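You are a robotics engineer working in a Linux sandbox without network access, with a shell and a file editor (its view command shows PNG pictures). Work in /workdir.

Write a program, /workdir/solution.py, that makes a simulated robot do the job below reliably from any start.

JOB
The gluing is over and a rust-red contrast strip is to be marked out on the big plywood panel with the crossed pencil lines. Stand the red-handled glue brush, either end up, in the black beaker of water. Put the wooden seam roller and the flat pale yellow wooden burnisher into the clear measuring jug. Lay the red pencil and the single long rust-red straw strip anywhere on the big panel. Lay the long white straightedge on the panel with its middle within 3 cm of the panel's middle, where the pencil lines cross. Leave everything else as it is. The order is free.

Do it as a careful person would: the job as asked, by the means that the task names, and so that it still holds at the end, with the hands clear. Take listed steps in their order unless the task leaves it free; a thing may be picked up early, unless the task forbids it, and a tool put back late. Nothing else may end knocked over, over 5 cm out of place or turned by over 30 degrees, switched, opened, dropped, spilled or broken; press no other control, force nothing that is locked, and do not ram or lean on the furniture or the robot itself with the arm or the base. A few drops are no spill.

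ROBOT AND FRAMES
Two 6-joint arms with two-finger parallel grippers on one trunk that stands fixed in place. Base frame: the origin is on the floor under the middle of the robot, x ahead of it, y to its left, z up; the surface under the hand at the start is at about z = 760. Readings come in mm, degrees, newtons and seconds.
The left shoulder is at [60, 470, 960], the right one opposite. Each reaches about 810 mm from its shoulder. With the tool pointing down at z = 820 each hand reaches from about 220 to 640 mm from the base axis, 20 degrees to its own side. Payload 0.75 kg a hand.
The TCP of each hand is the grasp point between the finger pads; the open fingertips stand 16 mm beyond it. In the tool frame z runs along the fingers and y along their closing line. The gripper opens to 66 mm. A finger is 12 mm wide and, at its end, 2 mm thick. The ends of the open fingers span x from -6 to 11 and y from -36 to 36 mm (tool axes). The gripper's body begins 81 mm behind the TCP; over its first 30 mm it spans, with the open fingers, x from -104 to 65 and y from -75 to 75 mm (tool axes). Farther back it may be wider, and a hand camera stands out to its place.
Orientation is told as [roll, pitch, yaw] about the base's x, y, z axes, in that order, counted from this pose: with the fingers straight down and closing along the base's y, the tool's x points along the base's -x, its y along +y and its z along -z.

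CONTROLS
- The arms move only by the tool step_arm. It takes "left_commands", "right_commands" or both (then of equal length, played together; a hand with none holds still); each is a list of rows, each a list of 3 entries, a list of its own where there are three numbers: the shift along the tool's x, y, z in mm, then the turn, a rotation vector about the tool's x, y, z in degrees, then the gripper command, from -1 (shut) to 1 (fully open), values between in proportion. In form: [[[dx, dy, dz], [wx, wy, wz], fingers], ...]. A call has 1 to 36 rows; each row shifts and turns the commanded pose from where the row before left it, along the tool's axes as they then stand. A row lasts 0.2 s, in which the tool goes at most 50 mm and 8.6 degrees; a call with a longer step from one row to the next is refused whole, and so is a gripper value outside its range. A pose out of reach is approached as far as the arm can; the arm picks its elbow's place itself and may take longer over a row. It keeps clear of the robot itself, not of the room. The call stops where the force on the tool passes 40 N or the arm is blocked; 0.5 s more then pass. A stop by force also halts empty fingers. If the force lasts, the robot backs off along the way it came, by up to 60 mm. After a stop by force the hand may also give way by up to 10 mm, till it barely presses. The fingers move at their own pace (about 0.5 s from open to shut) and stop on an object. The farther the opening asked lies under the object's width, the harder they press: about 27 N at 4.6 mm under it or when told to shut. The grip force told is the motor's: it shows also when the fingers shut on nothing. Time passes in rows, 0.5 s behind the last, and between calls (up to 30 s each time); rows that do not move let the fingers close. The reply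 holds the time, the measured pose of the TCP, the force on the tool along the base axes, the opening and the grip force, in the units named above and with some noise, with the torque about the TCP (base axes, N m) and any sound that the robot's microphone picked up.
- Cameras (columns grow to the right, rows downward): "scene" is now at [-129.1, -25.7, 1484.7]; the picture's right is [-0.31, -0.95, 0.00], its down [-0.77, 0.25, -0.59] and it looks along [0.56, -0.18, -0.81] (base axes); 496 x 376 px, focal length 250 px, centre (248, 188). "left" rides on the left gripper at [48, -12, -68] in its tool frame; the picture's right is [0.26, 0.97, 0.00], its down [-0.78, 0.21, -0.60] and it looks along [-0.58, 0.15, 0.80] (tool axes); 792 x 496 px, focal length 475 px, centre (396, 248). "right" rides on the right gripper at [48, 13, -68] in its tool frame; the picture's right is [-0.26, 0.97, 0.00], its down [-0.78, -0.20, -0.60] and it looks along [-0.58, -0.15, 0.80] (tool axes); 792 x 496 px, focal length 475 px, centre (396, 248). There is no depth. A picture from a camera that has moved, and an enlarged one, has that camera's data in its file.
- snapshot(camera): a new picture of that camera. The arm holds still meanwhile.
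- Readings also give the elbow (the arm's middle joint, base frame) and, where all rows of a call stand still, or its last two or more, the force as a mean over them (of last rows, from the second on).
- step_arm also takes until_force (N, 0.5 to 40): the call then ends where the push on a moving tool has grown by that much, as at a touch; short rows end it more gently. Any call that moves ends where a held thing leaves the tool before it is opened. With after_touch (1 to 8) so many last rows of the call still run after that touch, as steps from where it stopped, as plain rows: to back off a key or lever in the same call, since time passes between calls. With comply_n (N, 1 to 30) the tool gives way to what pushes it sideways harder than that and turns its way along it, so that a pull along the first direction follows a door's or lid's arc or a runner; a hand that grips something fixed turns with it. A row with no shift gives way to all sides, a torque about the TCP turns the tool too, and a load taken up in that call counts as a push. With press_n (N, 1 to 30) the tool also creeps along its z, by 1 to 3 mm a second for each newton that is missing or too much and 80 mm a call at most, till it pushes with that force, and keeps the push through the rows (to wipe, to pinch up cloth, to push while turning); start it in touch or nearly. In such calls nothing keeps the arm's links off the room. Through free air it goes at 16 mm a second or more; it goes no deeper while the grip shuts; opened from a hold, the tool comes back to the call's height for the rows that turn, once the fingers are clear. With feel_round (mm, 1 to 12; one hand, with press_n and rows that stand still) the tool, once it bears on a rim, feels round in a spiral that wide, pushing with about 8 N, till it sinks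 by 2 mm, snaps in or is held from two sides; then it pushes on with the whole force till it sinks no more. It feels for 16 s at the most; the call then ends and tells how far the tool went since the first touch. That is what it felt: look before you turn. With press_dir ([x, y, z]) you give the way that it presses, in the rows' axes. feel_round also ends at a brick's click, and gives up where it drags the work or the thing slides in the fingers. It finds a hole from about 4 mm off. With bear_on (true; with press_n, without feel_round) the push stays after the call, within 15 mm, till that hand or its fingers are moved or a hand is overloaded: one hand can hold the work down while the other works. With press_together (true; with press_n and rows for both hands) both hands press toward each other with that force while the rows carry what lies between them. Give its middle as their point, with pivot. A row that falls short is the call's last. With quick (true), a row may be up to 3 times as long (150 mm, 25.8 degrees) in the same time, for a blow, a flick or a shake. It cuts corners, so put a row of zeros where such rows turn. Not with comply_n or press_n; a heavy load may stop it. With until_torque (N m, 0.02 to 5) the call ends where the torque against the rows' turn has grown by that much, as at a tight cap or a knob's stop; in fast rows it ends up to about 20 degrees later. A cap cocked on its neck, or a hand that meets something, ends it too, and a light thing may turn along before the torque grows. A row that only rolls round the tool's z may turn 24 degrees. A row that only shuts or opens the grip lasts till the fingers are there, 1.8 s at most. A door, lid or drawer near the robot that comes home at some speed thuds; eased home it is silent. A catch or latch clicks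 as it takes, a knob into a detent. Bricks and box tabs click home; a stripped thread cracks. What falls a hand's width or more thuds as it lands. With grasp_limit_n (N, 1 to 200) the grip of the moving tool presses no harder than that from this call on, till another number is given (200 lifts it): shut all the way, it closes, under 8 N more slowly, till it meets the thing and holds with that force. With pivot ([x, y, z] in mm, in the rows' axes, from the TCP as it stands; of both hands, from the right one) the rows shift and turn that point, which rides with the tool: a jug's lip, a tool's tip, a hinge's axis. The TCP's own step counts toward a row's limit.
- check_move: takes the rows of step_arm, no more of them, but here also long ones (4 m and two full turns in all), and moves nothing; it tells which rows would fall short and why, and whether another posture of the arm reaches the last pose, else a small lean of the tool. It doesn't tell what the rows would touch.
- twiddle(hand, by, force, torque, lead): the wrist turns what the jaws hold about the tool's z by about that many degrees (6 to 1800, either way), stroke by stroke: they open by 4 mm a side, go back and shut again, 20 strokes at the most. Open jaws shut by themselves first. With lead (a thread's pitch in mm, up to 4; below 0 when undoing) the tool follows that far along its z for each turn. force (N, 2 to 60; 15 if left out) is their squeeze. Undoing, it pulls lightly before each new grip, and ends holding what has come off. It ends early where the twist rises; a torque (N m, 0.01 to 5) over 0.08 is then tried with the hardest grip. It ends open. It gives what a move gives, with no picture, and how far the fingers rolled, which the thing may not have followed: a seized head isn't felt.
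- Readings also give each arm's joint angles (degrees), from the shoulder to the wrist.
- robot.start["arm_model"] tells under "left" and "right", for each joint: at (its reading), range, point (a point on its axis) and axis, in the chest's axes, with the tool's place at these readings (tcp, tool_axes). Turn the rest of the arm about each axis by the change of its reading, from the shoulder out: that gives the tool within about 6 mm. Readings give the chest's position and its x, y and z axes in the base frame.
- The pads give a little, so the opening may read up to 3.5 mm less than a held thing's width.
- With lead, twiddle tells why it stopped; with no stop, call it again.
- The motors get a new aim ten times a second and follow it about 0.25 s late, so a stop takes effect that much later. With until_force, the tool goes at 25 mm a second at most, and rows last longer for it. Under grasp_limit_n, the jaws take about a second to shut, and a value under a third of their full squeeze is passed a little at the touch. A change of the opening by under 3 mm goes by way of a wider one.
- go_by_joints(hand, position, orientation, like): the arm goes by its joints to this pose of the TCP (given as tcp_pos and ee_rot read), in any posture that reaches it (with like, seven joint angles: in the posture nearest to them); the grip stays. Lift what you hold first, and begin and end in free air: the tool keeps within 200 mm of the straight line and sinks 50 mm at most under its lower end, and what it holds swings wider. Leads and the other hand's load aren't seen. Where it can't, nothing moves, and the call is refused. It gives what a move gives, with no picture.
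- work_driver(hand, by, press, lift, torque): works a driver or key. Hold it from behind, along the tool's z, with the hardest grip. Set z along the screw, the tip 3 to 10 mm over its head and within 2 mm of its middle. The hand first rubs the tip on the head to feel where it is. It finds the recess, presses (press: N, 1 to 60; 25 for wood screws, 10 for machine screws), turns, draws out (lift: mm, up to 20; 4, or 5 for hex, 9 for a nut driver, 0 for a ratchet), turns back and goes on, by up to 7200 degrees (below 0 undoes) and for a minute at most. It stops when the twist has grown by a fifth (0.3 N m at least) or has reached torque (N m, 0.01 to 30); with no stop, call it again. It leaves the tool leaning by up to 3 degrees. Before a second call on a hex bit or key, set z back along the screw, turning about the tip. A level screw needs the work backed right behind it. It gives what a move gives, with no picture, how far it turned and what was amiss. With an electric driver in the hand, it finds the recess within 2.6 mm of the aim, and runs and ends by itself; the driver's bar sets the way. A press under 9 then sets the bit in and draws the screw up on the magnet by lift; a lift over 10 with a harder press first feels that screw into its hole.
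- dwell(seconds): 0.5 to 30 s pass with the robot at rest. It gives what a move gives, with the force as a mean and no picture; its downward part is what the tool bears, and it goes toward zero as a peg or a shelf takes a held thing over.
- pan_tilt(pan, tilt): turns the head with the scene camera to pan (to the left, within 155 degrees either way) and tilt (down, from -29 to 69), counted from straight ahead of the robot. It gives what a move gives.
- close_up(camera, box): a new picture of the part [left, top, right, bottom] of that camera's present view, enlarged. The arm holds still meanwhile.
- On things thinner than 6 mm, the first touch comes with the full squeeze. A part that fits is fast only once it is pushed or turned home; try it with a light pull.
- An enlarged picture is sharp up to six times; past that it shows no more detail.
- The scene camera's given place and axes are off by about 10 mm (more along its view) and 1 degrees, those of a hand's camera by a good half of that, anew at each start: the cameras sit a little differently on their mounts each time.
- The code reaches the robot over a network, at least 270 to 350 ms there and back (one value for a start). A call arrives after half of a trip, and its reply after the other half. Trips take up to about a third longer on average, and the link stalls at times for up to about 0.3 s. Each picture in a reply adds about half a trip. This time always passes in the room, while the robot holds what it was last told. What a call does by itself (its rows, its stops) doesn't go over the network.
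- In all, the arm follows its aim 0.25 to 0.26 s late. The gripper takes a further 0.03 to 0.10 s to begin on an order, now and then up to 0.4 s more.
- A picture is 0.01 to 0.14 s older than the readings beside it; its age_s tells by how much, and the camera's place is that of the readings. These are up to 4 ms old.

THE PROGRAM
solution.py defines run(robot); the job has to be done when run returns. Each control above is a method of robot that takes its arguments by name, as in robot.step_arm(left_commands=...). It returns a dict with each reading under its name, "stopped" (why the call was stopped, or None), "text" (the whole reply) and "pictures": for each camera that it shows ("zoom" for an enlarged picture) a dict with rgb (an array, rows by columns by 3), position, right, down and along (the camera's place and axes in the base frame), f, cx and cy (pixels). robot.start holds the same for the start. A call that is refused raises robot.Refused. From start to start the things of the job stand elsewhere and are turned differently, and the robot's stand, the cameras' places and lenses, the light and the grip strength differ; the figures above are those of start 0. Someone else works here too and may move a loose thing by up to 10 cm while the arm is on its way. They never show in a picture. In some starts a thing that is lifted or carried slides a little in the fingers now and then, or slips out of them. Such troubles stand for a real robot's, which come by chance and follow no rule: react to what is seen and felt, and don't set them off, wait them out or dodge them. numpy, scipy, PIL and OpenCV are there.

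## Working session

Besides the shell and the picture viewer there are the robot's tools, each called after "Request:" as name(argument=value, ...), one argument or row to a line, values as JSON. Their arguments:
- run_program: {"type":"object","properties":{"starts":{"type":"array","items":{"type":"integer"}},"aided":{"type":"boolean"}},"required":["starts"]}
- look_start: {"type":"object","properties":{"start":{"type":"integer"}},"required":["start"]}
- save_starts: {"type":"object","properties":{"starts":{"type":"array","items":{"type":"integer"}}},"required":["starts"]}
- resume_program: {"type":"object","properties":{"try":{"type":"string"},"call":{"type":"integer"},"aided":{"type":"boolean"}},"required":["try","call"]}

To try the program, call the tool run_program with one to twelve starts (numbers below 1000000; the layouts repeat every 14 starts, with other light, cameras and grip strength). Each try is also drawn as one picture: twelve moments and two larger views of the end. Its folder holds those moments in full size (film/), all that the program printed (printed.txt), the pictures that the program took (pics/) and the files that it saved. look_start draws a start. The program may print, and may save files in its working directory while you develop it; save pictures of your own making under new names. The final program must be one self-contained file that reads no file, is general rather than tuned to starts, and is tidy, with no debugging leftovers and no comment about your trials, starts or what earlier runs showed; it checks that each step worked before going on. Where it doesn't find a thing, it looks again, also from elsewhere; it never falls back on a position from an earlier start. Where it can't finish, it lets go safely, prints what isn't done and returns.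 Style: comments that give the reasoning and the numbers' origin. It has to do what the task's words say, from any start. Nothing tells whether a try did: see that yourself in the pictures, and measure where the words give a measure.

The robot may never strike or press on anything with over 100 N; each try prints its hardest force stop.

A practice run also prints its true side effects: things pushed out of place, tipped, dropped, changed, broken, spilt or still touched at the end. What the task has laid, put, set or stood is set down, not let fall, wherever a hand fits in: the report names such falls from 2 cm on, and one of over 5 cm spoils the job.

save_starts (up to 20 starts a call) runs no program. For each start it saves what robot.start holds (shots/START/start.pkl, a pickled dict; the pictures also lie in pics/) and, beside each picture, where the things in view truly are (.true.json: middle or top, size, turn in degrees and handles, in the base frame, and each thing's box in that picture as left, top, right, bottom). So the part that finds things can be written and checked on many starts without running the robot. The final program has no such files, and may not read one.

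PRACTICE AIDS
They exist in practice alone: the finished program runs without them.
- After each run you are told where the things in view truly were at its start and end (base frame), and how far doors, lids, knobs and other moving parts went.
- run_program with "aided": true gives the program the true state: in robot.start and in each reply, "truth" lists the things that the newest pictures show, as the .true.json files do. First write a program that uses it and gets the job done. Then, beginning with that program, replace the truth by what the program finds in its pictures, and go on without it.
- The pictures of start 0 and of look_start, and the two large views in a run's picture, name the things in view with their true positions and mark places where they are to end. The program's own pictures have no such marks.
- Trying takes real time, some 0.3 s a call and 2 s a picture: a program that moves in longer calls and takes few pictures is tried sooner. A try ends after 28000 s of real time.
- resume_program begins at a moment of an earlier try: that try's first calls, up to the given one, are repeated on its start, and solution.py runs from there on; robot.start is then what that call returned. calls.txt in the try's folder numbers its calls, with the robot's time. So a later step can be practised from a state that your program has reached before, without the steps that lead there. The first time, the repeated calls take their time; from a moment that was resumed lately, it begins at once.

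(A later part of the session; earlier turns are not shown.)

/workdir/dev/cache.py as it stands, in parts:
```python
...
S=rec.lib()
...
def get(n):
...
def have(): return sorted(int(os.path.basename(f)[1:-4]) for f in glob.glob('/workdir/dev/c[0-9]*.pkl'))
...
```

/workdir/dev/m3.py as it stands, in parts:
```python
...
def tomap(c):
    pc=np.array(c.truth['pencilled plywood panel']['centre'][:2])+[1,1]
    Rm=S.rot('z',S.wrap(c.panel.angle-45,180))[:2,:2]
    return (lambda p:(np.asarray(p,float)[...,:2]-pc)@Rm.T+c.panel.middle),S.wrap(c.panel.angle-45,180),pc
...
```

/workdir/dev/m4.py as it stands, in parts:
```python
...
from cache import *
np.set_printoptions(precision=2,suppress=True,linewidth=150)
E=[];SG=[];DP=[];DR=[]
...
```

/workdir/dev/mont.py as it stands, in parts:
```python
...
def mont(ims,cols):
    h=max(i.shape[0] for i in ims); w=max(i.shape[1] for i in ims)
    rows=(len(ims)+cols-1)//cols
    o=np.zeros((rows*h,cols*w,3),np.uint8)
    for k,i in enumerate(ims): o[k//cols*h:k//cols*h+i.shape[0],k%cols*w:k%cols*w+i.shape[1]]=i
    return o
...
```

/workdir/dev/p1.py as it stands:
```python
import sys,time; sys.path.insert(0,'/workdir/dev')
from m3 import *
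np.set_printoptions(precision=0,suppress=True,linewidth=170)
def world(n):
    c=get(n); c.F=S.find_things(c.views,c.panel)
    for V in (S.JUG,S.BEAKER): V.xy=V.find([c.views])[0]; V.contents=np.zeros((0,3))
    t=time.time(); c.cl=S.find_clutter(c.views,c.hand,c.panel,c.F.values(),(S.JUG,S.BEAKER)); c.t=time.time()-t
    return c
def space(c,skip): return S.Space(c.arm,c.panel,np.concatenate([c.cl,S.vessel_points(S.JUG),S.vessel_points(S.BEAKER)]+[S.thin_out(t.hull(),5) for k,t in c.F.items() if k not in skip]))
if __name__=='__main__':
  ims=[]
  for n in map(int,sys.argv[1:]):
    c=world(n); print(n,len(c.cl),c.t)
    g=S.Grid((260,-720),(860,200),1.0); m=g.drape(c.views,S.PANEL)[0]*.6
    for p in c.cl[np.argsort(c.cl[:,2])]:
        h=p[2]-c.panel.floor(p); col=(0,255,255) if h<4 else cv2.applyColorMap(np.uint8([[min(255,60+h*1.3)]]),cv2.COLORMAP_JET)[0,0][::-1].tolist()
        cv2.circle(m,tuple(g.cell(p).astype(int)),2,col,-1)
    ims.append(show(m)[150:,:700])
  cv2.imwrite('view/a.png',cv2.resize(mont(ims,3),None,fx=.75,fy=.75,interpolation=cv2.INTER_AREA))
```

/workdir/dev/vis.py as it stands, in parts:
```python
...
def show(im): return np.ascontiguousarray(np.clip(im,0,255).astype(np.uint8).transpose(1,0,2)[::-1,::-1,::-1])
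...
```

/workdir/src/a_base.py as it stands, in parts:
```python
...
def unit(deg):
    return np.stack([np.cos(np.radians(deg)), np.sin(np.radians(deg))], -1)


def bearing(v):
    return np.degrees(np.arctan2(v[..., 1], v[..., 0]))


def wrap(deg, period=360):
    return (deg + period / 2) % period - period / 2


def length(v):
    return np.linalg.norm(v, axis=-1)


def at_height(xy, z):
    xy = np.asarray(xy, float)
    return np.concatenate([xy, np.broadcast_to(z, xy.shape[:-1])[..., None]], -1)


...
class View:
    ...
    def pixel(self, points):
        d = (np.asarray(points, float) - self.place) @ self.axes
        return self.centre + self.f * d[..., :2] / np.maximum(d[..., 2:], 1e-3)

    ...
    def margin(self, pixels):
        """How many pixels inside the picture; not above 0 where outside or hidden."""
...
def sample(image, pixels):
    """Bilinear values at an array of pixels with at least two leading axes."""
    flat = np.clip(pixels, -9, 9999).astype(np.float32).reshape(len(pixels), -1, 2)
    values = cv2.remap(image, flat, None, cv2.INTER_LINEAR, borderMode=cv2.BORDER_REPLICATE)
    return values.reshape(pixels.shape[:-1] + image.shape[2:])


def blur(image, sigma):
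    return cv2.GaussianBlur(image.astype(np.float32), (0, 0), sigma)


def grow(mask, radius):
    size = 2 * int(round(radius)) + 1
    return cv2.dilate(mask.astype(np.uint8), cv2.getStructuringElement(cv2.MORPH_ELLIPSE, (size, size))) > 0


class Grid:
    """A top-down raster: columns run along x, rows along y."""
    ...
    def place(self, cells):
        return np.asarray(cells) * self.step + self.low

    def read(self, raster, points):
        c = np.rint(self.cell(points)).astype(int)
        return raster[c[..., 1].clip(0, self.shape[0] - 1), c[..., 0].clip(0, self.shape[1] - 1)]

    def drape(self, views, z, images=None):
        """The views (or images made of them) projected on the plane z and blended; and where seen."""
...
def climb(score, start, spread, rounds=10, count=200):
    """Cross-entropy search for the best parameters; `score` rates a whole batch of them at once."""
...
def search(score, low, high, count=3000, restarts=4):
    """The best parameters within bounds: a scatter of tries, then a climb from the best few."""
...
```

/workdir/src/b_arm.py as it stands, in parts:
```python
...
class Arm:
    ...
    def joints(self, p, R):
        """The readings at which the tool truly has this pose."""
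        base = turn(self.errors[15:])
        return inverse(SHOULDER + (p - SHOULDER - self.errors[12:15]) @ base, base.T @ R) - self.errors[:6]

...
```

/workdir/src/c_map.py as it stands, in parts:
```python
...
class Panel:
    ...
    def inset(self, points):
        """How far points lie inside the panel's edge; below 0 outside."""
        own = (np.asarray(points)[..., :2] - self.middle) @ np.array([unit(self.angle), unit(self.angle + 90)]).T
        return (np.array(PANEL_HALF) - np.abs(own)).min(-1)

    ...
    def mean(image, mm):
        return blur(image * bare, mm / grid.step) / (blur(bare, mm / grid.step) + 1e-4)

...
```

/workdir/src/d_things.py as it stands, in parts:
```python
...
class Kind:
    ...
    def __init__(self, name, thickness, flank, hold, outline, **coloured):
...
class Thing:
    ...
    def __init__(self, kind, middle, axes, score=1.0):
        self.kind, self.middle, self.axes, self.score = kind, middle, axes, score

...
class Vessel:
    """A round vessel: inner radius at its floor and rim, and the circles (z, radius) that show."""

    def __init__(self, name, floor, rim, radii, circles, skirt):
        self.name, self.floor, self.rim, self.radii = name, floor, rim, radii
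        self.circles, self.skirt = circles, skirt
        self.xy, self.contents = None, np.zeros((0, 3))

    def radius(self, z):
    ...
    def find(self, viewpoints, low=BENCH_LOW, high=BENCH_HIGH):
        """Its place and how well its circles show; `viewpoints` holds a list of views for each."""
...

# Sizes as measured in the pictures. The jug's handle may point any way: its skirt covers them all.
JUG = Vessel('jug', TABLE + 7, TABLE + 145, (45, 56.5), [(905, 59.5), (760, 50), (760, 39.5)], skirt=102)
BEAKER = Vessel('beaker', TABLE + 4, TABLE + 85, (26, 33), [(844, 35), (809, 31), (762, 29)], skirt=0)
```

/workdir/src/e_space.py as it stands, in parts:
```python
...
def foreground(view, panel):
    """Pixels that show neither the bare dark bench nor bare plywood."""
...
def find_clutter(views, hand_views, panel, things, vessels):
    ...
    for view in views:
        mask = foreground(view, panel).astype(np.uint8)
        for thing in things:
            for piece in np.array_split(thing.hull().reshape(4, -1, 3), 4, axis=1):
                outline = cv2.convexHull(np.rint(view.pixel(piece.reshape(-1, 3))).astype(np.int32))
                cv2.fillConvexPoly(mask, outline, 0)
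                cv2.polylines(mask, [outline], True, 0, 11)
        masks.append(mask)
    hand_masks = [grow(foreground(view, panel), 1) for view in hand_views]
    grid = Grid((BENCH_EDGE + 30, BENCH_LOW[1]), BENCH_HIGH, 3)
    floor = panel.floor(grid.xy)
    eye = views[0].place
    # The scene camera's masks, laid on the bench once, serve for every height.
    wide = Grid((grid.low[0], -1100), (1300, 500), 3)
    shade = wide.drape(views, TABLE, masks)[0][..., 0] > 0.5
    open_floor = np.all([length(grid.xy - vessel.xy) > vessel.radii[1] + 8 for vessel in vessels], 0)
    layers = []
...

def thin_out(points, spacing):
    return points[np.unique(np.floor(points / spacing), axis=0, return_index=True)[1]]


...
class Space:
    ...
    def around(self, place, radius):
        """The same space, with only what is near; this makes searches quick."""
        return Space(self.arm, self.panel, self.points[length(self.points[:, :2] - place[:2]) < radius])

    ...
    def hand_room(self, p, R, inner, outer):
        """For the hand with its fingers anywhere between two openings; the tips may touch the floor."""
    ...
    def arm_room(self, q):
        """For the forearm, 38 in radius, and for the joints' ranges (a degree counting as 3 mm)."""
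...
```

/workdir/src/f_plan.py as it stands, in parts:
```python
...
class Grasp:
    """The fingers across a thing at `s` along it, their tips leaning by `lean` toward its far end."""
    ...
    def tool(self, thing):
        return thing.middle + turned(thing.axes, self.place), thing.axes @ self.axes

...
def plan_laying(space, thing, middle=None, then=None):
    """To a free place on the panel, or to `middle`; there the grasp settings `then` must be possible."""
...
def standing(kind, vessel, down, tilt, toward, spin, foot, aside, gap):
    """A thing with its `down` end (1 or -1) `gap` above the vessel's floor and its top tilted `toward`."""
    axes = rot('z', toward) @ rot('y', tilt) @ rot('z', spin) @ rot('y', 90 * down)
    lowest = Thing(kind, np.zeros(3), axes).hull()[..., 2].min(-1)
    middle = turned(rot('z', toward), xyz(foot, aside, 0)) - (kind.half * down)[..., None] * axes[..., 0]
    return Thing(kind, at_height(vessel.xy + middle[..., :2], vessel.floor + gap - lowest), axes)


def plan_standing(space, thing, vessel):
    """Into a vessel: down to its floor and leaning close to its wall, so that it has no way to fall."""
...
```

View /workdir/view/a.png

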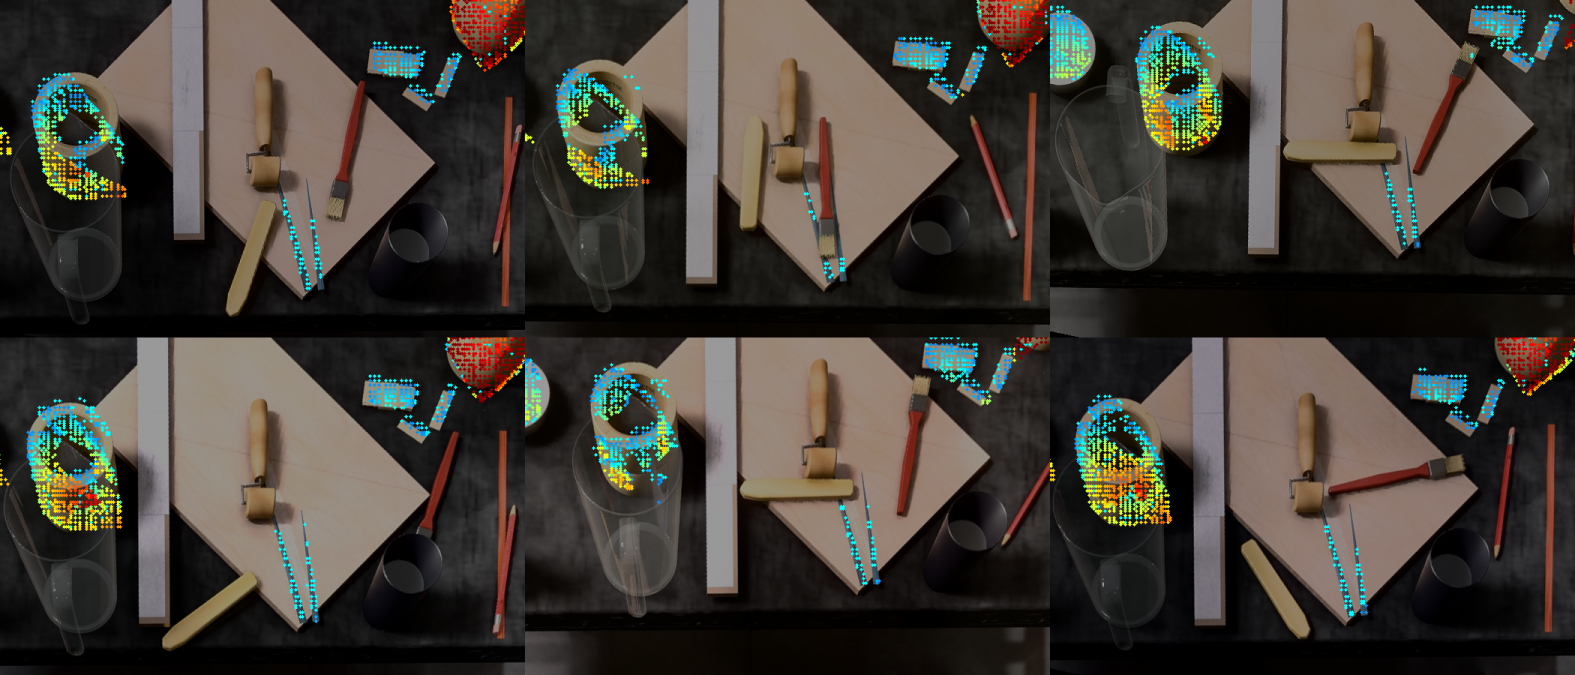

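```bash
cd /workdir && python3 - <<'E'
s=open('src/e_space.py').read()
a=s.index('    hand_masks = [grow'); b=s.index('def thin_out')
s=s[:a]+'''    judges = list(zip(views, masks)) + [(view, foreground(view, panel).astype(np.uint8)) for view in hand_views]
    grid = Grid((BENCH_EDGE + 30, BENCH_LOW[1]), BENCH_HIGH, 3)
    floor = panel.floor(grid.xy)
    taken = grid.drape(views, floor, masks)[0][..., 0] > 0.5
    for vessel in vessels:
        taken &= length(grid.xy - vessel.xy) > vessel.radii[1] + 8
    taken = ndimage.binary_opening(taken, np.ones((2, 1))) | ndimage.binary_opening(taken, np.ones((1, 2)))
    solid = [taken]
    generous = [(view, grow(mask, 1)) for view, mask in judges]
    for height in np.arange(7, 260, 6):
        taken = taken.copy()
        points = at_height(grid.xy[taken], floor[taken] + height)
        stays = np.ones(len(points), bool)
        for view, mask in generous:
            pixels = view.pixel(points)
            seen = view.margin(pixels) > 2
            stays[seen] &= mask[tuple(np.rint(pixels[seen]).astype(int).T[::-1])]
        taken[taken] = stays
        solid.append(taken)
    solid = np.array(solid)
    solid[0] &= grow(solid[1], 1) | (panel.inset(grid.xy) > 3)      # on the bench, mere glare has no height
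    posts = []
    blobs, count = ndimage.label(grow(solid[7], 5))
    for blob in range(1, count + 1):
        cells = (blobs == blob) & solid[7]
        post = fit_post(grid.xy[cells].mean(0), judges) if cells.sum() > 60 else None
        if post is not None:
            xy, radius, top = post
            # What the hull has behind it, as the scene camera sees it, was only its shadow.
            away = unit(bearing(xy - views[0].place[:2]))
            behind = np.clip((grid.xy - xy) @ away, 0, top - TABLE + 10)
            solid &= length(grid.xy - xy - behind[..., None] * away) > radius + 15
            rings = [(z, radius) for z in np.arange(top, TABLE, -9)] + [(top, radius * k) for k in (0.2, 0.5, 0.8)]
            posts += [at_height(xy + r * unit(np.arange(0, 360, 9)), z) for z, r in rings]
    level, row, column = np.nonzero(solid & ~ndimage.binary_erosion(solid))
    return np.concatenate(posts + [thin_out(at_height(grid.xy[row, column], floor[row, column] + 1 + 6 * level), 7)])


def fit_post(xy, judges):
    """Middle, radius and top of an upright round thing such as a stack of tape, if one fits the masks."""
    # Its contour: the far half of its top, its two sides, and the near half of its foot.
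    angles = np.r_[np.linspace(-80, 80, 12), [-95] * 5, [95] * 5, np.linspace(110, 250, 8)]
    heights = np.r_[[1] * 12, np.tile(np.linspace(0.1, 0.9, 5), 2), [0] * 8]
    judges = [(view, blur(mask, 2)) for view, mask in judges if length(view.place[:2] - xy) > 110]

    def match(x):
        total, weight = 0.0, 20.0
        for view, mask in judges:
            out = unit(bearing(x[:, :2] - view.place[:2])[:, None] + angles)
            inner, outer = (view.pixel(at_height(x[:, None, :2] + (x[:, 2, None, None] + step) * out,
                                                 TABLE + heights * x[:, 3:])) for step in (-4, 4))
            seen = np.minimum(view.margin(inner), view.margin(outer)) > 2
            total += ((sample(mask, inner) - sample(mask, outer)) * seen).sum(1)
            weight += seen.sum(1)
        return total / weight

    x = search(match, np.r_[xy - 45, 25, 40], np.r_[xy + 25, 65, 180], count=1000, restarts=2)
    print('post', x, match(x[None]))
    return (x[:2], x[2], TABLE + x[3]) if match(x[None])[0] > 0.4 else None


'''+s[b:]
open('src/e_space.py','w').write(s)
s=open('dev/p1.py').read()
s=s.replace("print(n,len(c.cl),c.t)","print(n,len(c.cl),round(c.t,1),'true tape',tomap(c)[0](tomap(c)[2]+[-44,239]))").replace("show(m)[150:,:700]","show(m)").replace("fx=.75,fy=.75","fx=.55,fy=.55").replace("precision=0","precision=2")
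open('dev/p1.py','w').write(s)
E
python3 dev/p1.py 14 22 25 35 38 18
```

```text
post [ 699.04 -459.6    54.27  141.9 ] [0.63]
post [497.55  89.11  52.46  72.27] [0.62]
post [563.5  247.05  31.65  40.01] [0.31]
14 2733 2.0 true tape [497.68  88.1 ]
post [ 705.29 -460.62   53.86   41.21] [0.54]
post [514.74  90.4   53.14  69.97] [0.67]
post [588.51 239.67  31.06  40.  ] [0.3]
22 2363 2.4 true tape [513.32  89.26]
post [ 748.23 -529.48   54.34  143.85] [0.6]
post [561.81  23.58  53.09  69.68] [0.66]
post [630.72 176.16  28.83  42.46] [0.32]
post [844.37 224.13  29.77  40.02] [0.28]
25 3349 2.6 true tape [560.13  22.36]
post [ 706.27 -454.13   53.88   93.01] [0.55]
post [506.75  96.23  52.66  70.38] [0.64]
post [584.1  242.83  26.52  40.52] [0.26]
35 2403 2.3 true tape [505.65  94.68]
post [ 755.5  -499.35   54.46  143.37] [0.61]
post [556.15  48.87  52.92  70.51] [0.59]
post [621.2  205.6   30.95  40.  ] [0.35]
post [830.79 251.36  25.02 159.67] [0.27]
38 3237 1.9 true tape [554.99  47.68]
post [ 713.74 -450.47   53.45   40.01] [0.51]
post [510.8   93.22  51.61  76.65] [0.49]
post [572.35 250.7   40.29  40.  ] [0.29]
18 2350 1.6 true tape [513.1   97.08]
```

View /workdir/view/a.png

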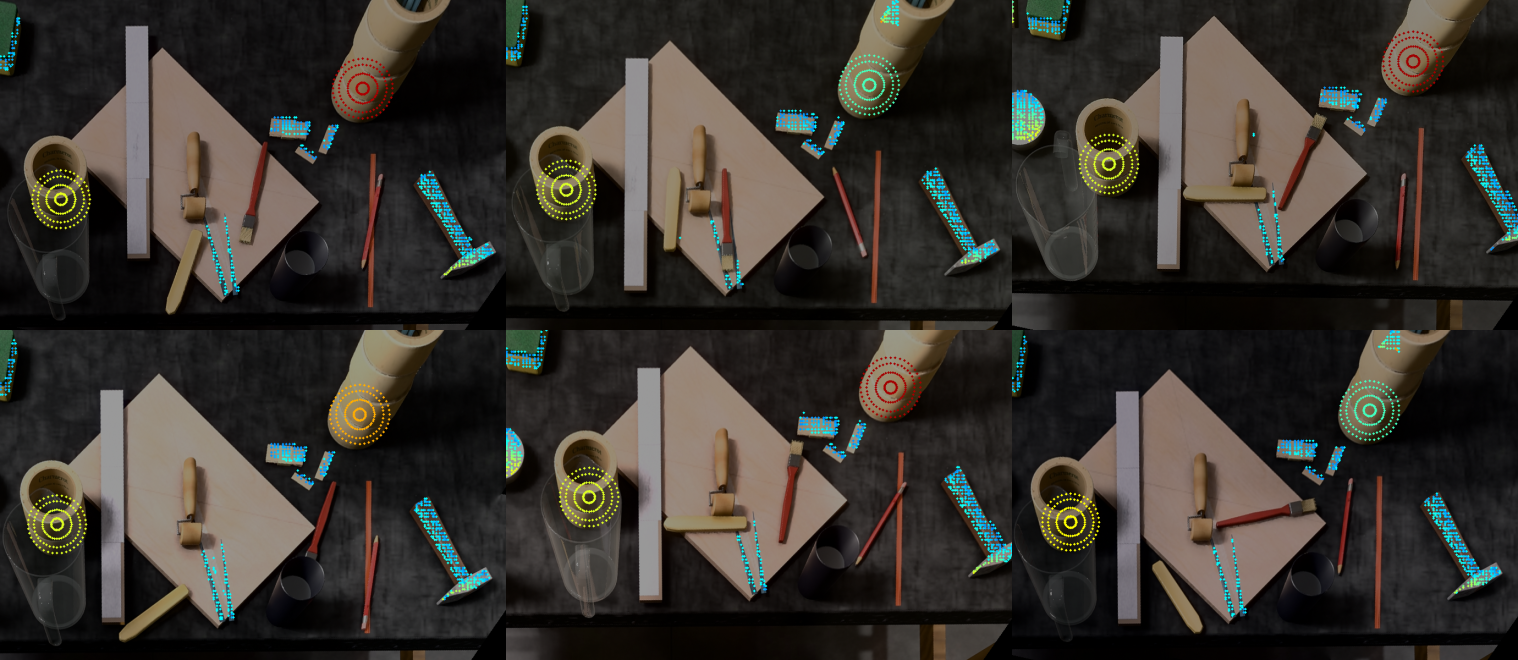

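```bash
cd /workdir && python3 - <<'E'
s=open('src/e_space.py').read()
s=s.replace("""    x = search(match, np.r_[xy - 45, 25, 40], np.r_[xy + 25, 65, 180], count=1000, restarts=2)
    print('post', x, match(x[None]))
""","""    x = search(match, np.r_[xy - 45, 25, 40], np.r_[xy + 25, 65, 180], count=1000, restarts=2)
    taller = np.array([np.r_[x[:3], height] for height in range(40, 200, 2)])
    x = climb(match, taller[np.argmax(match(taller))], [2, 2, 1, 3], 5, 100)
""")
open('src/e_space.py','w').write(s)
E
cat > dev/p2.py <<'E'
from p1 import *
np.set_printoptions(precision=0)
for n in map(int,sys.argv[1:]):
    c=world(n); print('--',n,n%14,[round(float(c.cl[S.length(c.cl[:,:2]-tomap(c)[0](tomap(c)[2]+o))<50][:,2].max())) for o in ([-44,239],[150,-310])],end=' ')
    done=[]
    for k,V in ((S.BURNISHER,S.JUG),(S.ROLLER,S.JUG),(S.BRUSH,S.BEAKER)):
        t=time.time(); P=S.plan_standing(space(c,done+[k]),c.F[k],V); done.append(k)
        p,R=P.grasp.tool(P.goal)
        print(k.name[:3],'room %.0f'%P.room,P.x[[0,1,3,4,6,7,9]],'phi %.0f'%np.degrees(np.arccos(-R[2,2])),end=' | ')
    k=S.STRAIGHTEDGE; P=S.plan_laying(space(c,done+[k]),c.F[k],c.panel.middle)
    print('str room %.0f'%P.room,np.array(P.grasp.settings),'yaw %.0f'%S.wrap(P.goal.yaw,180),'%.1fs'%(time.time()-t))
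E
python3 dev/p2.py 14 29 16 17 18 33 20 > /tmp/o1 2>&1 & python3 dev/p2.py 35 22 23 38 25 40 27 > /tmp/o2 2>&1; wait; cat /tmp/o1 /tmp/o2
```

```text
-- 14 0 [832, 903] bur room 10 [48. 37. -1. 13.  4.  3.  0.] phi 39 | sea room 10 [ 22.  40.  -1.  17.  14. -16.  10.] phi 34 | glu room 10 [-36.   0.   0.  14.  -5.  -2.   0.] phi 104 | str room 10 [-14.  40.   0.] yaw 73 5.6s
-- 29 1 [831, 903] bur room 4 [36. 33. -1. 12. -0. 17.  2.] phi 44 | sea room 10 [22. 40. -1. 16. -7. -8. 10.] phi 34 | glu room 10 [-65.  -0.   1.  14. -46.  -2.   0.] phi 100 | str room -1 [-10. -23.   1.] yaw 69 5.0s
-- 16 2 [830, 903] bur room 9 [28. 40. -1. 16. -1.  2.  9.] phi 34 | sea room 7 [22. 39. -1. 16. -8. -4.  7.] phi 36 | glu room 10 [-32.  -0.   1.  15.   8.  -4.   0.] phi 105 | str room 14 [-0.  6.  0.] yaw 73 5.0s
-- 17 3 [830, 902] bur room 10 [43. 32. -1. 15. -5.  0.  2.] phi 42 | sea room 10 [ 22.  40.  -1.  19.   4. -14.   9.] phi 31 | glu room 10 [-65.  -0.   1.  14. -47.  -2.   0.] phi 100 | str room 2 [-11.  11.  -1.] yaw 68 5.8s
-- 18 4 [831, 903] bur room 10 [50. 36. -1. 15. 12.  1.  0.] phi 40 | sea room 7 [18. 40. -1. 15. 20. -5. 11.] phi 36 | glu room 10 [-69.   0.   0.  14. -40.  -2.   0.] phi 101 | str room -2 [-13. -26.   1.] yaw 73 5.8s
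-- 33 5 [830, 902] bur room 11 [36. 38. -1. 16.  5.  2.  7.] phi 35 | sea room 10 [22. 40. -1. 16.  2. -8. 10.] phi 34 | glu room 10 [-55.   2.   0.  14.  53.  -2.   0.] phi 97 | str room -5 [-9.  7. -1.] yaw 68 6.2s
-- 20 6 [830, 902] bur room 3 [-62.  22.   0.  12.   1.  18.  12.] phi 80 | sea room 10 [ 22.  40.  -1.  19.   4. -14.   9.] phi 31 | glu room 10 [-67.  -0.   0.  14. -52.  -1.   0.] phi 98 | str room 10 [-10. -12.   1.] yaw 68 4.9s
-- 35 7 [830, 902] bur room 10 [-62.  40.   1.  10.  14.  -0.  12.] phi 60 | sea room 10 [22. 40. -0. 15. -1. -6. 10.] phi 35 | glu room 10 [-55.  -0.   0.  10.  41.   3.   0.] phi 97 | str room -8 [-8. 26. -0.] yaw 72 6.1s
-- 22 8 [830, 902] bur room 9 [-62.  40.   1.  10.   2.   4.  12.] phi 60 | sea room 9 [22. 40. -0. 16.  4. -7. 10.] phi 34 | glu room 10 [-68.  -0.   0.  14. -60.  -2.   0.] phi 97 | str room 10 [ 9. 26. -0.] yaw 68 5.1s
-- 23 9 [830, 902] bur room 10 [49. 36. -1. 15. 13.  0.  0.] phi 39 | sea room 10 [22. 38. -1. 17. -0. -8. 11.] phi 35 | glu room 10 [-54.   2.   0.  10.  17.   1.   0.] phi 98 | str room -7 [ 29. -23.   0.] yaw 69 5.4s
-- 38 10 [830, 903] bur room 3 [-62.  36.   1.  10.  -0.  14.  10.] phi 64 | sea room 10 [22. 40. -0. 16. -7. -7. 10.] phi 34 | glu room 10 [-43.  -0.   1.  14.  12.  -1.   0.] phi 104 | str room -1 [ -9. -24.   1.] yaw 69 6.6s
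-- 25 11 [830, 904] bur room 2 [-62.  21.   0.  10.  -0.  11.  11.] phi 79 | sea room 3 [22. 30. -1. 16. 19. -1. 10.] phi 46 | glu room 10 [-37.   0.   1.  15.  24.  -2.   0.] phi 104 | str room 2 [ 29. -13.  -0.] yaw 47 5.6s
-- 40 12 [832, 903] bur room 10 [48. 37. -1. 13. -0.  4.  0.] phi 40 | sea room 10 [ 22.  40.  -0.  16.   7. -12.  11.] phi 34 | glu room 10 [-61.   0.   1.  14. -44.  -2.   0.] phi 100 | str room 10 [-1. 40.  0.] yaw -14 5.9s
-- 27 13 [829, 902] bur room 11 [50. 36. -1. 16. 12. -1.  0.] phi 39 | sea room 10 [22. 39. -1. 15. -0. -6. 11.] phi 35 | glu room 10 [-46.  -0.   0.  17.  57.  -6.   0.] phi 99 | str room -2 [-0. 20. -0.] yaw 67 6.8s
```

```bash
cd /workdir && python3 - <<'E'
s=open('src/f_plan.py').read()
s=s.replace("""    axes = rot('z', toward) @ rot('y', tilt) @ rot('z', spin) @ rot('y', 90 * down)
""","""    # Without spin, the face that lay upward, and the hand with it, looks away from the tilt.
    axes = rot('z', toward) @ rot('y', tilt) @ rot('z', spin + 90 * (down + 1)) @ rot('y', 90 * down)
""")
open('src/f_plan.py','w').write(s)
E
cat > dev/p3.py <<'E'
from p1 import *
np.set_printoptions(precision=0)
for n in map(int,sys.argv[1:]):
    c=world(n); k=S.STRAIGHTEDGE; th=c.F[k]; sp=space(c,[k,S.ROLLER,S.BRUSH,S.BURNISHER]).around(th.middle,300); print(n,th.middle,th.yaw)
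    sg=1 if abs(th.yaw)<90 else -1
    for flip in (-1,1):
      for s in (-90,-60,-30,0,30):
        lean=np.arange(0,46,7.5); g=S.Grasp(th,np.full(len(lean),s*sg),lean*sg,flip*sg,c.panel); p,R=g.tool(th)
        print(flip,s,'hand',sp.hand_room(p,R,g.width,g.opening),'arm',sp.arm_room(c.arm.joints(p,R)),sp.arm_room(c.arm.joints(p+45*S.UP,R)))
E
python3 dev/p3.py 23 29
```

```text
23 [558. -18. 773.] 179.98679756702816
-1 -90 hand [-10. -11. -12. -10. -15. -19. -27.] arm [-44.  -1.  18.  29.  28.  16.   5.] [-46.   7.  28.  40.  40.  40.  40.]
-1 -60 hand [ -6.  -9. -13. -11. -11. -18. -26.] arm [-57. -45.  -3.  15.  25.  19.   2.] [-59. -47.   4.  26.  37.  40.  40.]
-1 -30 hand [ -5.  -5.  -6.  -7.  -9. -15. -20.] arm [-69. -58. -46.  -9.   9.  17.   3.] [-71. -60. -48.  -1.  21.  30.  35.]
-1 0 hand [  4.   1.  -1.  -6. -10. -11. -12.] arm [-83. -70. -58. -47. -17.   1.   6.] [-84. -72. -60. -49.  -9.  13.  21.]
-1 30 hand [21. 14.  8.  5. -0. -5. -8.] arm [-96. -83. -71. -60. -49. -36. -12.] [-98. -85. -73. -61. -50. -40.   2.]
1 -90 hand [-10. -18. -20. -20. -22. -22. -25.] arm [-42.   3.  20.  30.  27.  14.   1.] [-44.  12.  31.  40.  40.  40.  40.]
1 -60 hand [ -6. -14. -19. -20. -25. -25. -27.] arm [-55. -43.   1.  17.  26.  16.  -1.] [-57. -45.   9.  28.  39.  40.  40.]
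1 -30 hand [ -5.  -8. -14. -17. -24. -24. -24.] arm [-67. -55. -44.  -4.  11.  17.  -0.] [-69. -57. -46.   5.  23.  32.  35.]
1 0 hand [  4.  -1.  -5. -10. -15. -17. -13.] arm [-80. -68. -56. -45. -13.   2.   2.] [-82. -70. -58. -47.  -3.  15.  22.]
1 30 hand [17. 13.  6. -0. -8. -8. -8.] arm [-94. -81. -69. -58. -47. -27. -10.] [-96. -83. -71. -59. -48. -15.   4.]
29 [585. -74. 773.] 179.71480955477892
-1 -90 hand [-10. -12. -13. -12. -14. -17. -16.] arm [14. 32. 40. 40. 31. 24. 17.] [23. 40. 40. 40. 40. 40. 40.]
-1 -60 hand [-14. -13. -14. -10. -13. -19. -19.] arm [-39.  13.  29.  40.  31.  17.   5.] [-41.  22.  40.  40.  40.  40.  40.]
-1 -30 hand [  0.  -4. -11. -13. -11. -15. -20.] arm [-53. -40.  10.  26.  36.  20.   6.] [-55. -42.  19.  38.  40.  40.  40.]
-1 0 hand [  1.   1.   0.  -4.  -8. -14. -15.] arm [-67. -54. -41.   5.  20.  23.   2.] [-69. -56. -43.  15.  32.  40.  40.]
-1 30 hand [ 8.  6.  2. -2. -3. -6. -9.] arm [-81. -68. -55. -42.  -2.  12.   7.] [-83. -70. -56. -44.   9.  25.  32.]
1 -90 hand [-10. -12. -12. -12. -17. -17. -16.] arm [17. 34. 40. 40. 29. 23. 16.] [27. 40. 40. 40. 40. 40. 40.]
1 -60 hand [-14. -13. -12. -13. -15. -19. -19.] arm [-14.  16.  32.  39.  30.  14.   4.] [-39.  26.  40.  40.  40.  40.  40.]
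1 -30 hand [ -4. -10. -12. -13. -17. -18. -20.] arm [-51. -18.  14.  28.  32.  18.   2.] [-53. -40.  23.  40.  40.  40.  40.]
1 0 hand [  1.  -2.  -7. -11. -16. -17. -17.] arm [-65. -51. -33.   9.  22.  19.  -1.] [-67. -53. -41.  19.  34.  40.  40.]
1 30 hand [  7.   3.   0.  -7. -12. -12. -11.] arm [-79. -65. -52. -40.   1.  13.   5.] [-81. -67. -54. -42.  12.  26.  33.]
```

```bash
cd /workdir && cat > dev/m9.py <<'E'
from p1 import *
zs=np.arange(760,920,1.); rs=np.arange(40,120,1.); ws=np.arange(-16,16.1,.5)
acc=np.zeros((len(zs),len(rs),len(ws))); cnt=acc.copy(); crop=[]
for n in have():
    c=get(n); f,da,pc=tomap(c); xy=S.JUG.find([c.views])[0]; az=c.truth['measuring jug']['yaw']+da
    if n==25: az=S.bearing(np.subtract(c.truth['measuring jug']['handles'][0][:2],c.truth['measuring jug']['centre'][:2]))+da; print(c.truth['measuring jug'])
    P=S.at_height(np.broadcast_to(xy+rs[None,:,None,None]*S.unit(az)+ws[None,None,:,None]*S.unit(az+90),acc.shape+(2,)),zs[:,None,None])
    for v in c.views+c.hand:
        u0=v.pixel(P[80,50,32])
        if v.margin(u0[None])[0]<10 or (v in c.hand and S.length(v.place[:2]-xy)>400): continue
        L=np.log(S.blur(v.rgb.mean(2),.7)+10); u=v.pixel(P); ok=v.margin(u)>2
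        g=np.minimum(np.abs(np.gradient(S.sample(L,u),axis=2)),.03); acc+=g*ok; cnt+=ok
        if v in c.hand and len(crop)<6: crop.append(cv2.resize(cv2.getRectSubPix((255*(v.rgb/255.)**.6).astype(np.uint8),(260,260),tuple(u0))[...,::-1],(300,300)))
m=acc/np.maximum(cnt,1); sym=np.minimum(m,m[...,::-1]); print([(w,round(np.sort(sym[...,i].ravel())[-150:].mean()*100,2)) for i,w in enumerate(ws) if w>6])
best=max(range(40,65),key=lambda i:np.sort(sym[...,i].ravel())[-150:].mean())
im=cv2.cvtColor(cv2.resize(cv2.normalize(sym[...,best],None,0,255,cv2.NORM_MINMAX).astype(np.uint8)[::-1],(160,320)),cv2.COLOR_GRAY2BGR)
cv2.imwrite('view/a.png',mont([im]+crop[:5],6))
E
python3 dev/m9.py
```

```text
{'name': 'measuring jug', 'centre': [413.0, 108.0, 832.0], 'size': [173.0, 120.0, 145.0], 'yaw': -4.0, 'tilt': 0, 'foot_top_z': [760.0, 905.0], 'handles': [[493.0, 102.0, 840.0]]}
[(np.float64(6.5), np.float64(1.7)), (np.float64(7.0), np.float64(1.72)), (np.float64(7.5), np.float64(1.75)), (np.float64(8.0), np.float64(1.87)), (np.float64(8.5), np.float64(2.0)), (np.float64(9.0), np.float64(2.11)), (np.float64(9.5), np.float64(2.11)), (np.float64(10.0), np.float64(2.15)), (np.float64(10.5), np.float64(2.26)), (np.float64(11.0), np.float64(2.34)), (np.float64(11.5), np.float64(2.28)), (np.float64(12.0), np.float64(2.04)), (np.float64(12.5), np.float64(1.81)), (np.float64(13.0), np.float64(1.67)), (np.float64(13.5), np.float64(1.63)), (np.float64(14.0), np.float64(1.61)), (np.float64(14.5), np.float64(1.61)), (np.float64(15.0), np.float64(1.6)), (np.float64(15.5), np.float64(1.6)), (np.float64(16.0), np.float64(1.61))]
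```

View /workdir/view/a.png

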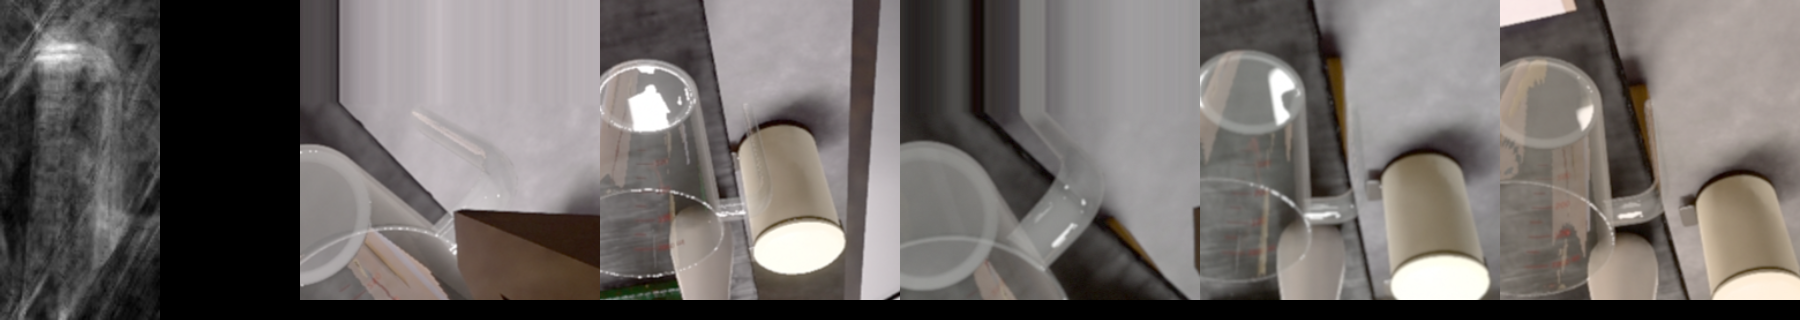

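```bash
cd /workdir && python3 - <<'E'
s=open('src/d_things.py').read()
s=s.replace("""    def __init__(self, name, floor, rim, radii, circles, skirt):""","""    def __init__(self, name, floor, rim, radii, circles, handle=None):""")
s=s.replace("""        self.circles, self.skirt = circles, skirt
        self.xy, self.contents = None, np.zeros((0, 3))
""","""        self.circles, self.handle = circles, handle
        self.xy, self.handle_ways, self.contents = None, [], np.zeros((0, 3))
""")
a=s.index("\n\n# Sizes as measured in the pictures. The jug")
s=s[:a]+'''
    def handle_line(self, way, across):
        """Points along the handle, if it points to the bearing `way`."""
        z, r = np.array(self.handle, float).T
        way = np.asarray(way)[..., None]
        return at_height(self.xy + r[:, None] * unit(way) + across * unit(way + 90), z)

    def find_handle(self, views):
        """The bearings at which the clear handle's two edges, 22 apart, show best."""
        ways = np.arange(0, 360, 3)
        total, weight = np.zeros((2, len(ways))), np.full((2, len(ways)), 3.0)
        for view in views:
            level = np.log(blur(view.rgb.mean(2), 0.7) + 10)
            for i, side in enumerate((-1, 1)):
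                inner, outer = (view.pixel(self.handle_line(ways, side * across)) for across in (9.3, 13))
                seen = view.margin(outer) > 2
                # It veils what is behind it, so that it shows lighter than the bench.
                total[i] += ((sample(level, inner) - sample(level, outer)).clip(-0.08, 0.08) * seen).sum(1)
                weight[i] += seen.sum(1)
        scores = (total / weight).min(0)
        self.top = np.sort(scores)[::-1][[0,5,10]]
        return ways[scores >= scores.max() - 0.012]


# Sizes as measured in the pictures; the handle as (z, distance from the jug's axis).
JUG = Vessel('jug', TABLE + 7, TABLE + 145, (45, 56.5), [(905, 59.5), (760, 50), (760, 39.5)],
             handle=[(894, 64), (895, 70), (895, 77), (893, 84), (888, 90), (880, 94), (870, 96), (858, 96),
                     (846, 96), (834, 96), (822, 95), (810, 94)])
BEAKER = Vessel('beaker', TABLE + 4, TABLE + 85, (26, 33), [(844, 35), (809, 31), (762, 29)])
'''
open('src/d_things.py','w').write(s)
E
cat > dev/m10.py <<'E'
from m3 import *
np.set_printoptions(precision=3)
for n in have():
    c=get(n); S.JUG.xy=S.JUG.find([c.views])[0]
    print(n,S.JUG.find_handle(c.views),S.JUG.top,S.JUG.find_handle(c.views+c.hand[3:7]),S.JUG.top)
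E
python3 dev/m10.py
```

```text
14 [ 21 180] [0.047 0.029 0.015] [ 24  27  60  63 108 150 153 180 213 219 222 252 279 327] [0.017 0.01  0.006]
16 [ 24 180 240 327] [0.035 0.019 0.01 ] [ 30  57 180 192 237 240 243] [0.019 0.008 0.006]
17 [ 24 180 336] [0.053 0.022 0.008] [ 24 180] [0.035 0.014 0.007]
18 [ 21  24 327 330] [0.042 0.023 0.013] [ 24 156 180 222 258] [0.021 0.008 0.005]
20 [ 24 180 336] [0.052 0.024 0.007] [180 210 330 336] [0.035 0.017 0.006]
22 [ 21 180] [0.048 0.023 0.014] [  0  21  60  96  99 123 180 219 255 261] [0.018 0.008 0.005]
23 [ 21 180] [0.05  0.028 0.018] [  0  21  27  30  57  60  63  84 129 147 150 180 213 219 222 261 279 324
 330 354] [0.017 0.012 0.009]
25 [156] [0.028 0.014 0.008] [  6  18  24  27  57  60 153 156 177 216 252 255 327] [0.016 0.01  0.007]
27 [ 21  24 327] [0.043 0.022 0.011] [ 21  27  96 150 177 219 222 258 327 357] [0.018 0.01  0.006]
29 [ 21  27 180 327] [0.034 0.019 0.016] [ 72 180 327 330] [0.026 0.013 0.008]
33 [180 327] [0.049 0.025 0.011] [180 213 216 327] [0.033 0.011 0.007]
35 [180] [0.044 0.022 0.014] [ 21  30 180 222] [0.023 0.01  0.005]
38 [ 21  27 327 330 333] [0.03  0.017 0.015] [330 333] [0.028 0.009 0.006]
40 [ 24 327 330] [0.037 0.021 0.014] [  0  24  30  60 120 123 147 153 162 180 210 222 243 252 255 261 321 324
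 330 354] [0.015 0.009 0.006]
```

```bash
cd /workdir && python3 - <<'E'
s=open('src/d_things.py').read()
a=s.index("        total, weight = np.zeros((2, len(ways)))"); b=s.index("        self.top")
s=s[:a]+'''        total, weight = np.zeros(len(ways)), np.full(len(ways), 3.0)
        for view in views:
            pixels = view.pixel(np.array([self.handle_line(ways, across) for across in (-13.5, -8.5, 0, 8.5, 13.5)]))
            level = sample(np.log(blur(view.rgb.mean(2), 0.7) + 10), pixels)
            seen = (view.margin(pixels) > 2).all(0)
            # It veils what is behind it, so that it shows lighter than the bench on both its sides.
            lighter = np.minimum(level[1:3].min(0) - level[0], level[2:4].min(0) - level[4])
            total += (lighter.clip(0, 0.06) * seen).sum(1)
            weight += seen.sum(1)
        scores = total / weight
'''+s[b:]
s=s.replace("scores.max() - 0.012","0.65 * scores.max()")
open('src/d_things.py','w').write(s)
E
python3 dev/m10.py
```

```text
14 [21 24] [0.04  0.02  0.013] [ 18  21  24 150 153 180 255 324 327] [0.017 0.012 0.01 ]
16 [ 21  24 180] [0.027 0.015 0.012] [180 183] [0.025 0.012 0.011]
17 [ 24 180 336] [0.031 0.015 0.012] [ 24 180 336] [0.029 0.013 0.01 ]
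18 [21 24] [0.036 0.017 0.012] [ 21  24 156 180 258 324] [0.018 0.012 0.01 ]
20 [ 24 180 330 333 336] [0.029 0.017 0.012] [180 210 330 333 336] [0.023 0.015 0.011]
22 [ 18  21  24 174 180 330] [0.03  0.02  0.013] [  0  18  21  24  63  96  99 147 174 180 258 261 279 324 327 330 333] [0.015 0.012 0.01 ]
23 [21 24] [0.043 0.021 0.015] [  0  18  21  24 147 219 330] [0.018 0.012 0.01 ]
25 [ 27  30  54  57 273 276 279 312 336 354] [0.021 0.017 0.014] [  0  18  27  30  57  84  87  90 153 216 249 252 276 312 336 354 357] [0.014 0.012 0.011]
27 [18 21] [0.034 0.016 0.013] [ 18  21 150 177 321 357] [0.017 0.012 0.009]
29 [ 21  27 180 327] [0.028 0.013 0.012] [180 231 327 333] [0.022 0.013 0.01 ]
33 [ 27 180 327 330] [0.032 0.02  0.016] [ 27 180 324 327 330] [0.024 0.014 0.011]
35 [ 18  21  24 180] [0.036 0.02  0.013] [ 18  21 180] [0.021 0.012 0.01 ]
38 [ 21  27 180] [0.028 0.014 0.011] [177 180 333] [0.022 0.011 0.01 ]
40 [ 18  21  24 180 324 330] [0.028 0.019 0.013] [  0  21  24 180 321 330] [0.018 0.012 0.01 ]
```

```bash
cd /workdir && cat > dev/m11.py <<'E'
from m3 import *
ims=[]
for n in (14,16,25,38,40,29):
    c=get(n); xy=S.JUG.find([c.views])[0]; g=S.Grid(xy-110,xy+110,.8)
    vs=sorted(c.hand,key=lambda v:-(v.margin(v.pixel(S.at_height(xy+65*S.unit(np.arange(0,360,10)),905)))>0).mean())[:1]
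    ims+=[show(255*(g.drape(v,905)[0]/255)**.6) for v in ([vs[0]],c.views)]
cv2.imwrite('view/a.png',mont(ims[::2]+ims[1::2],6))
E
python3 dev/m11.py
```

```text
(no output)
```

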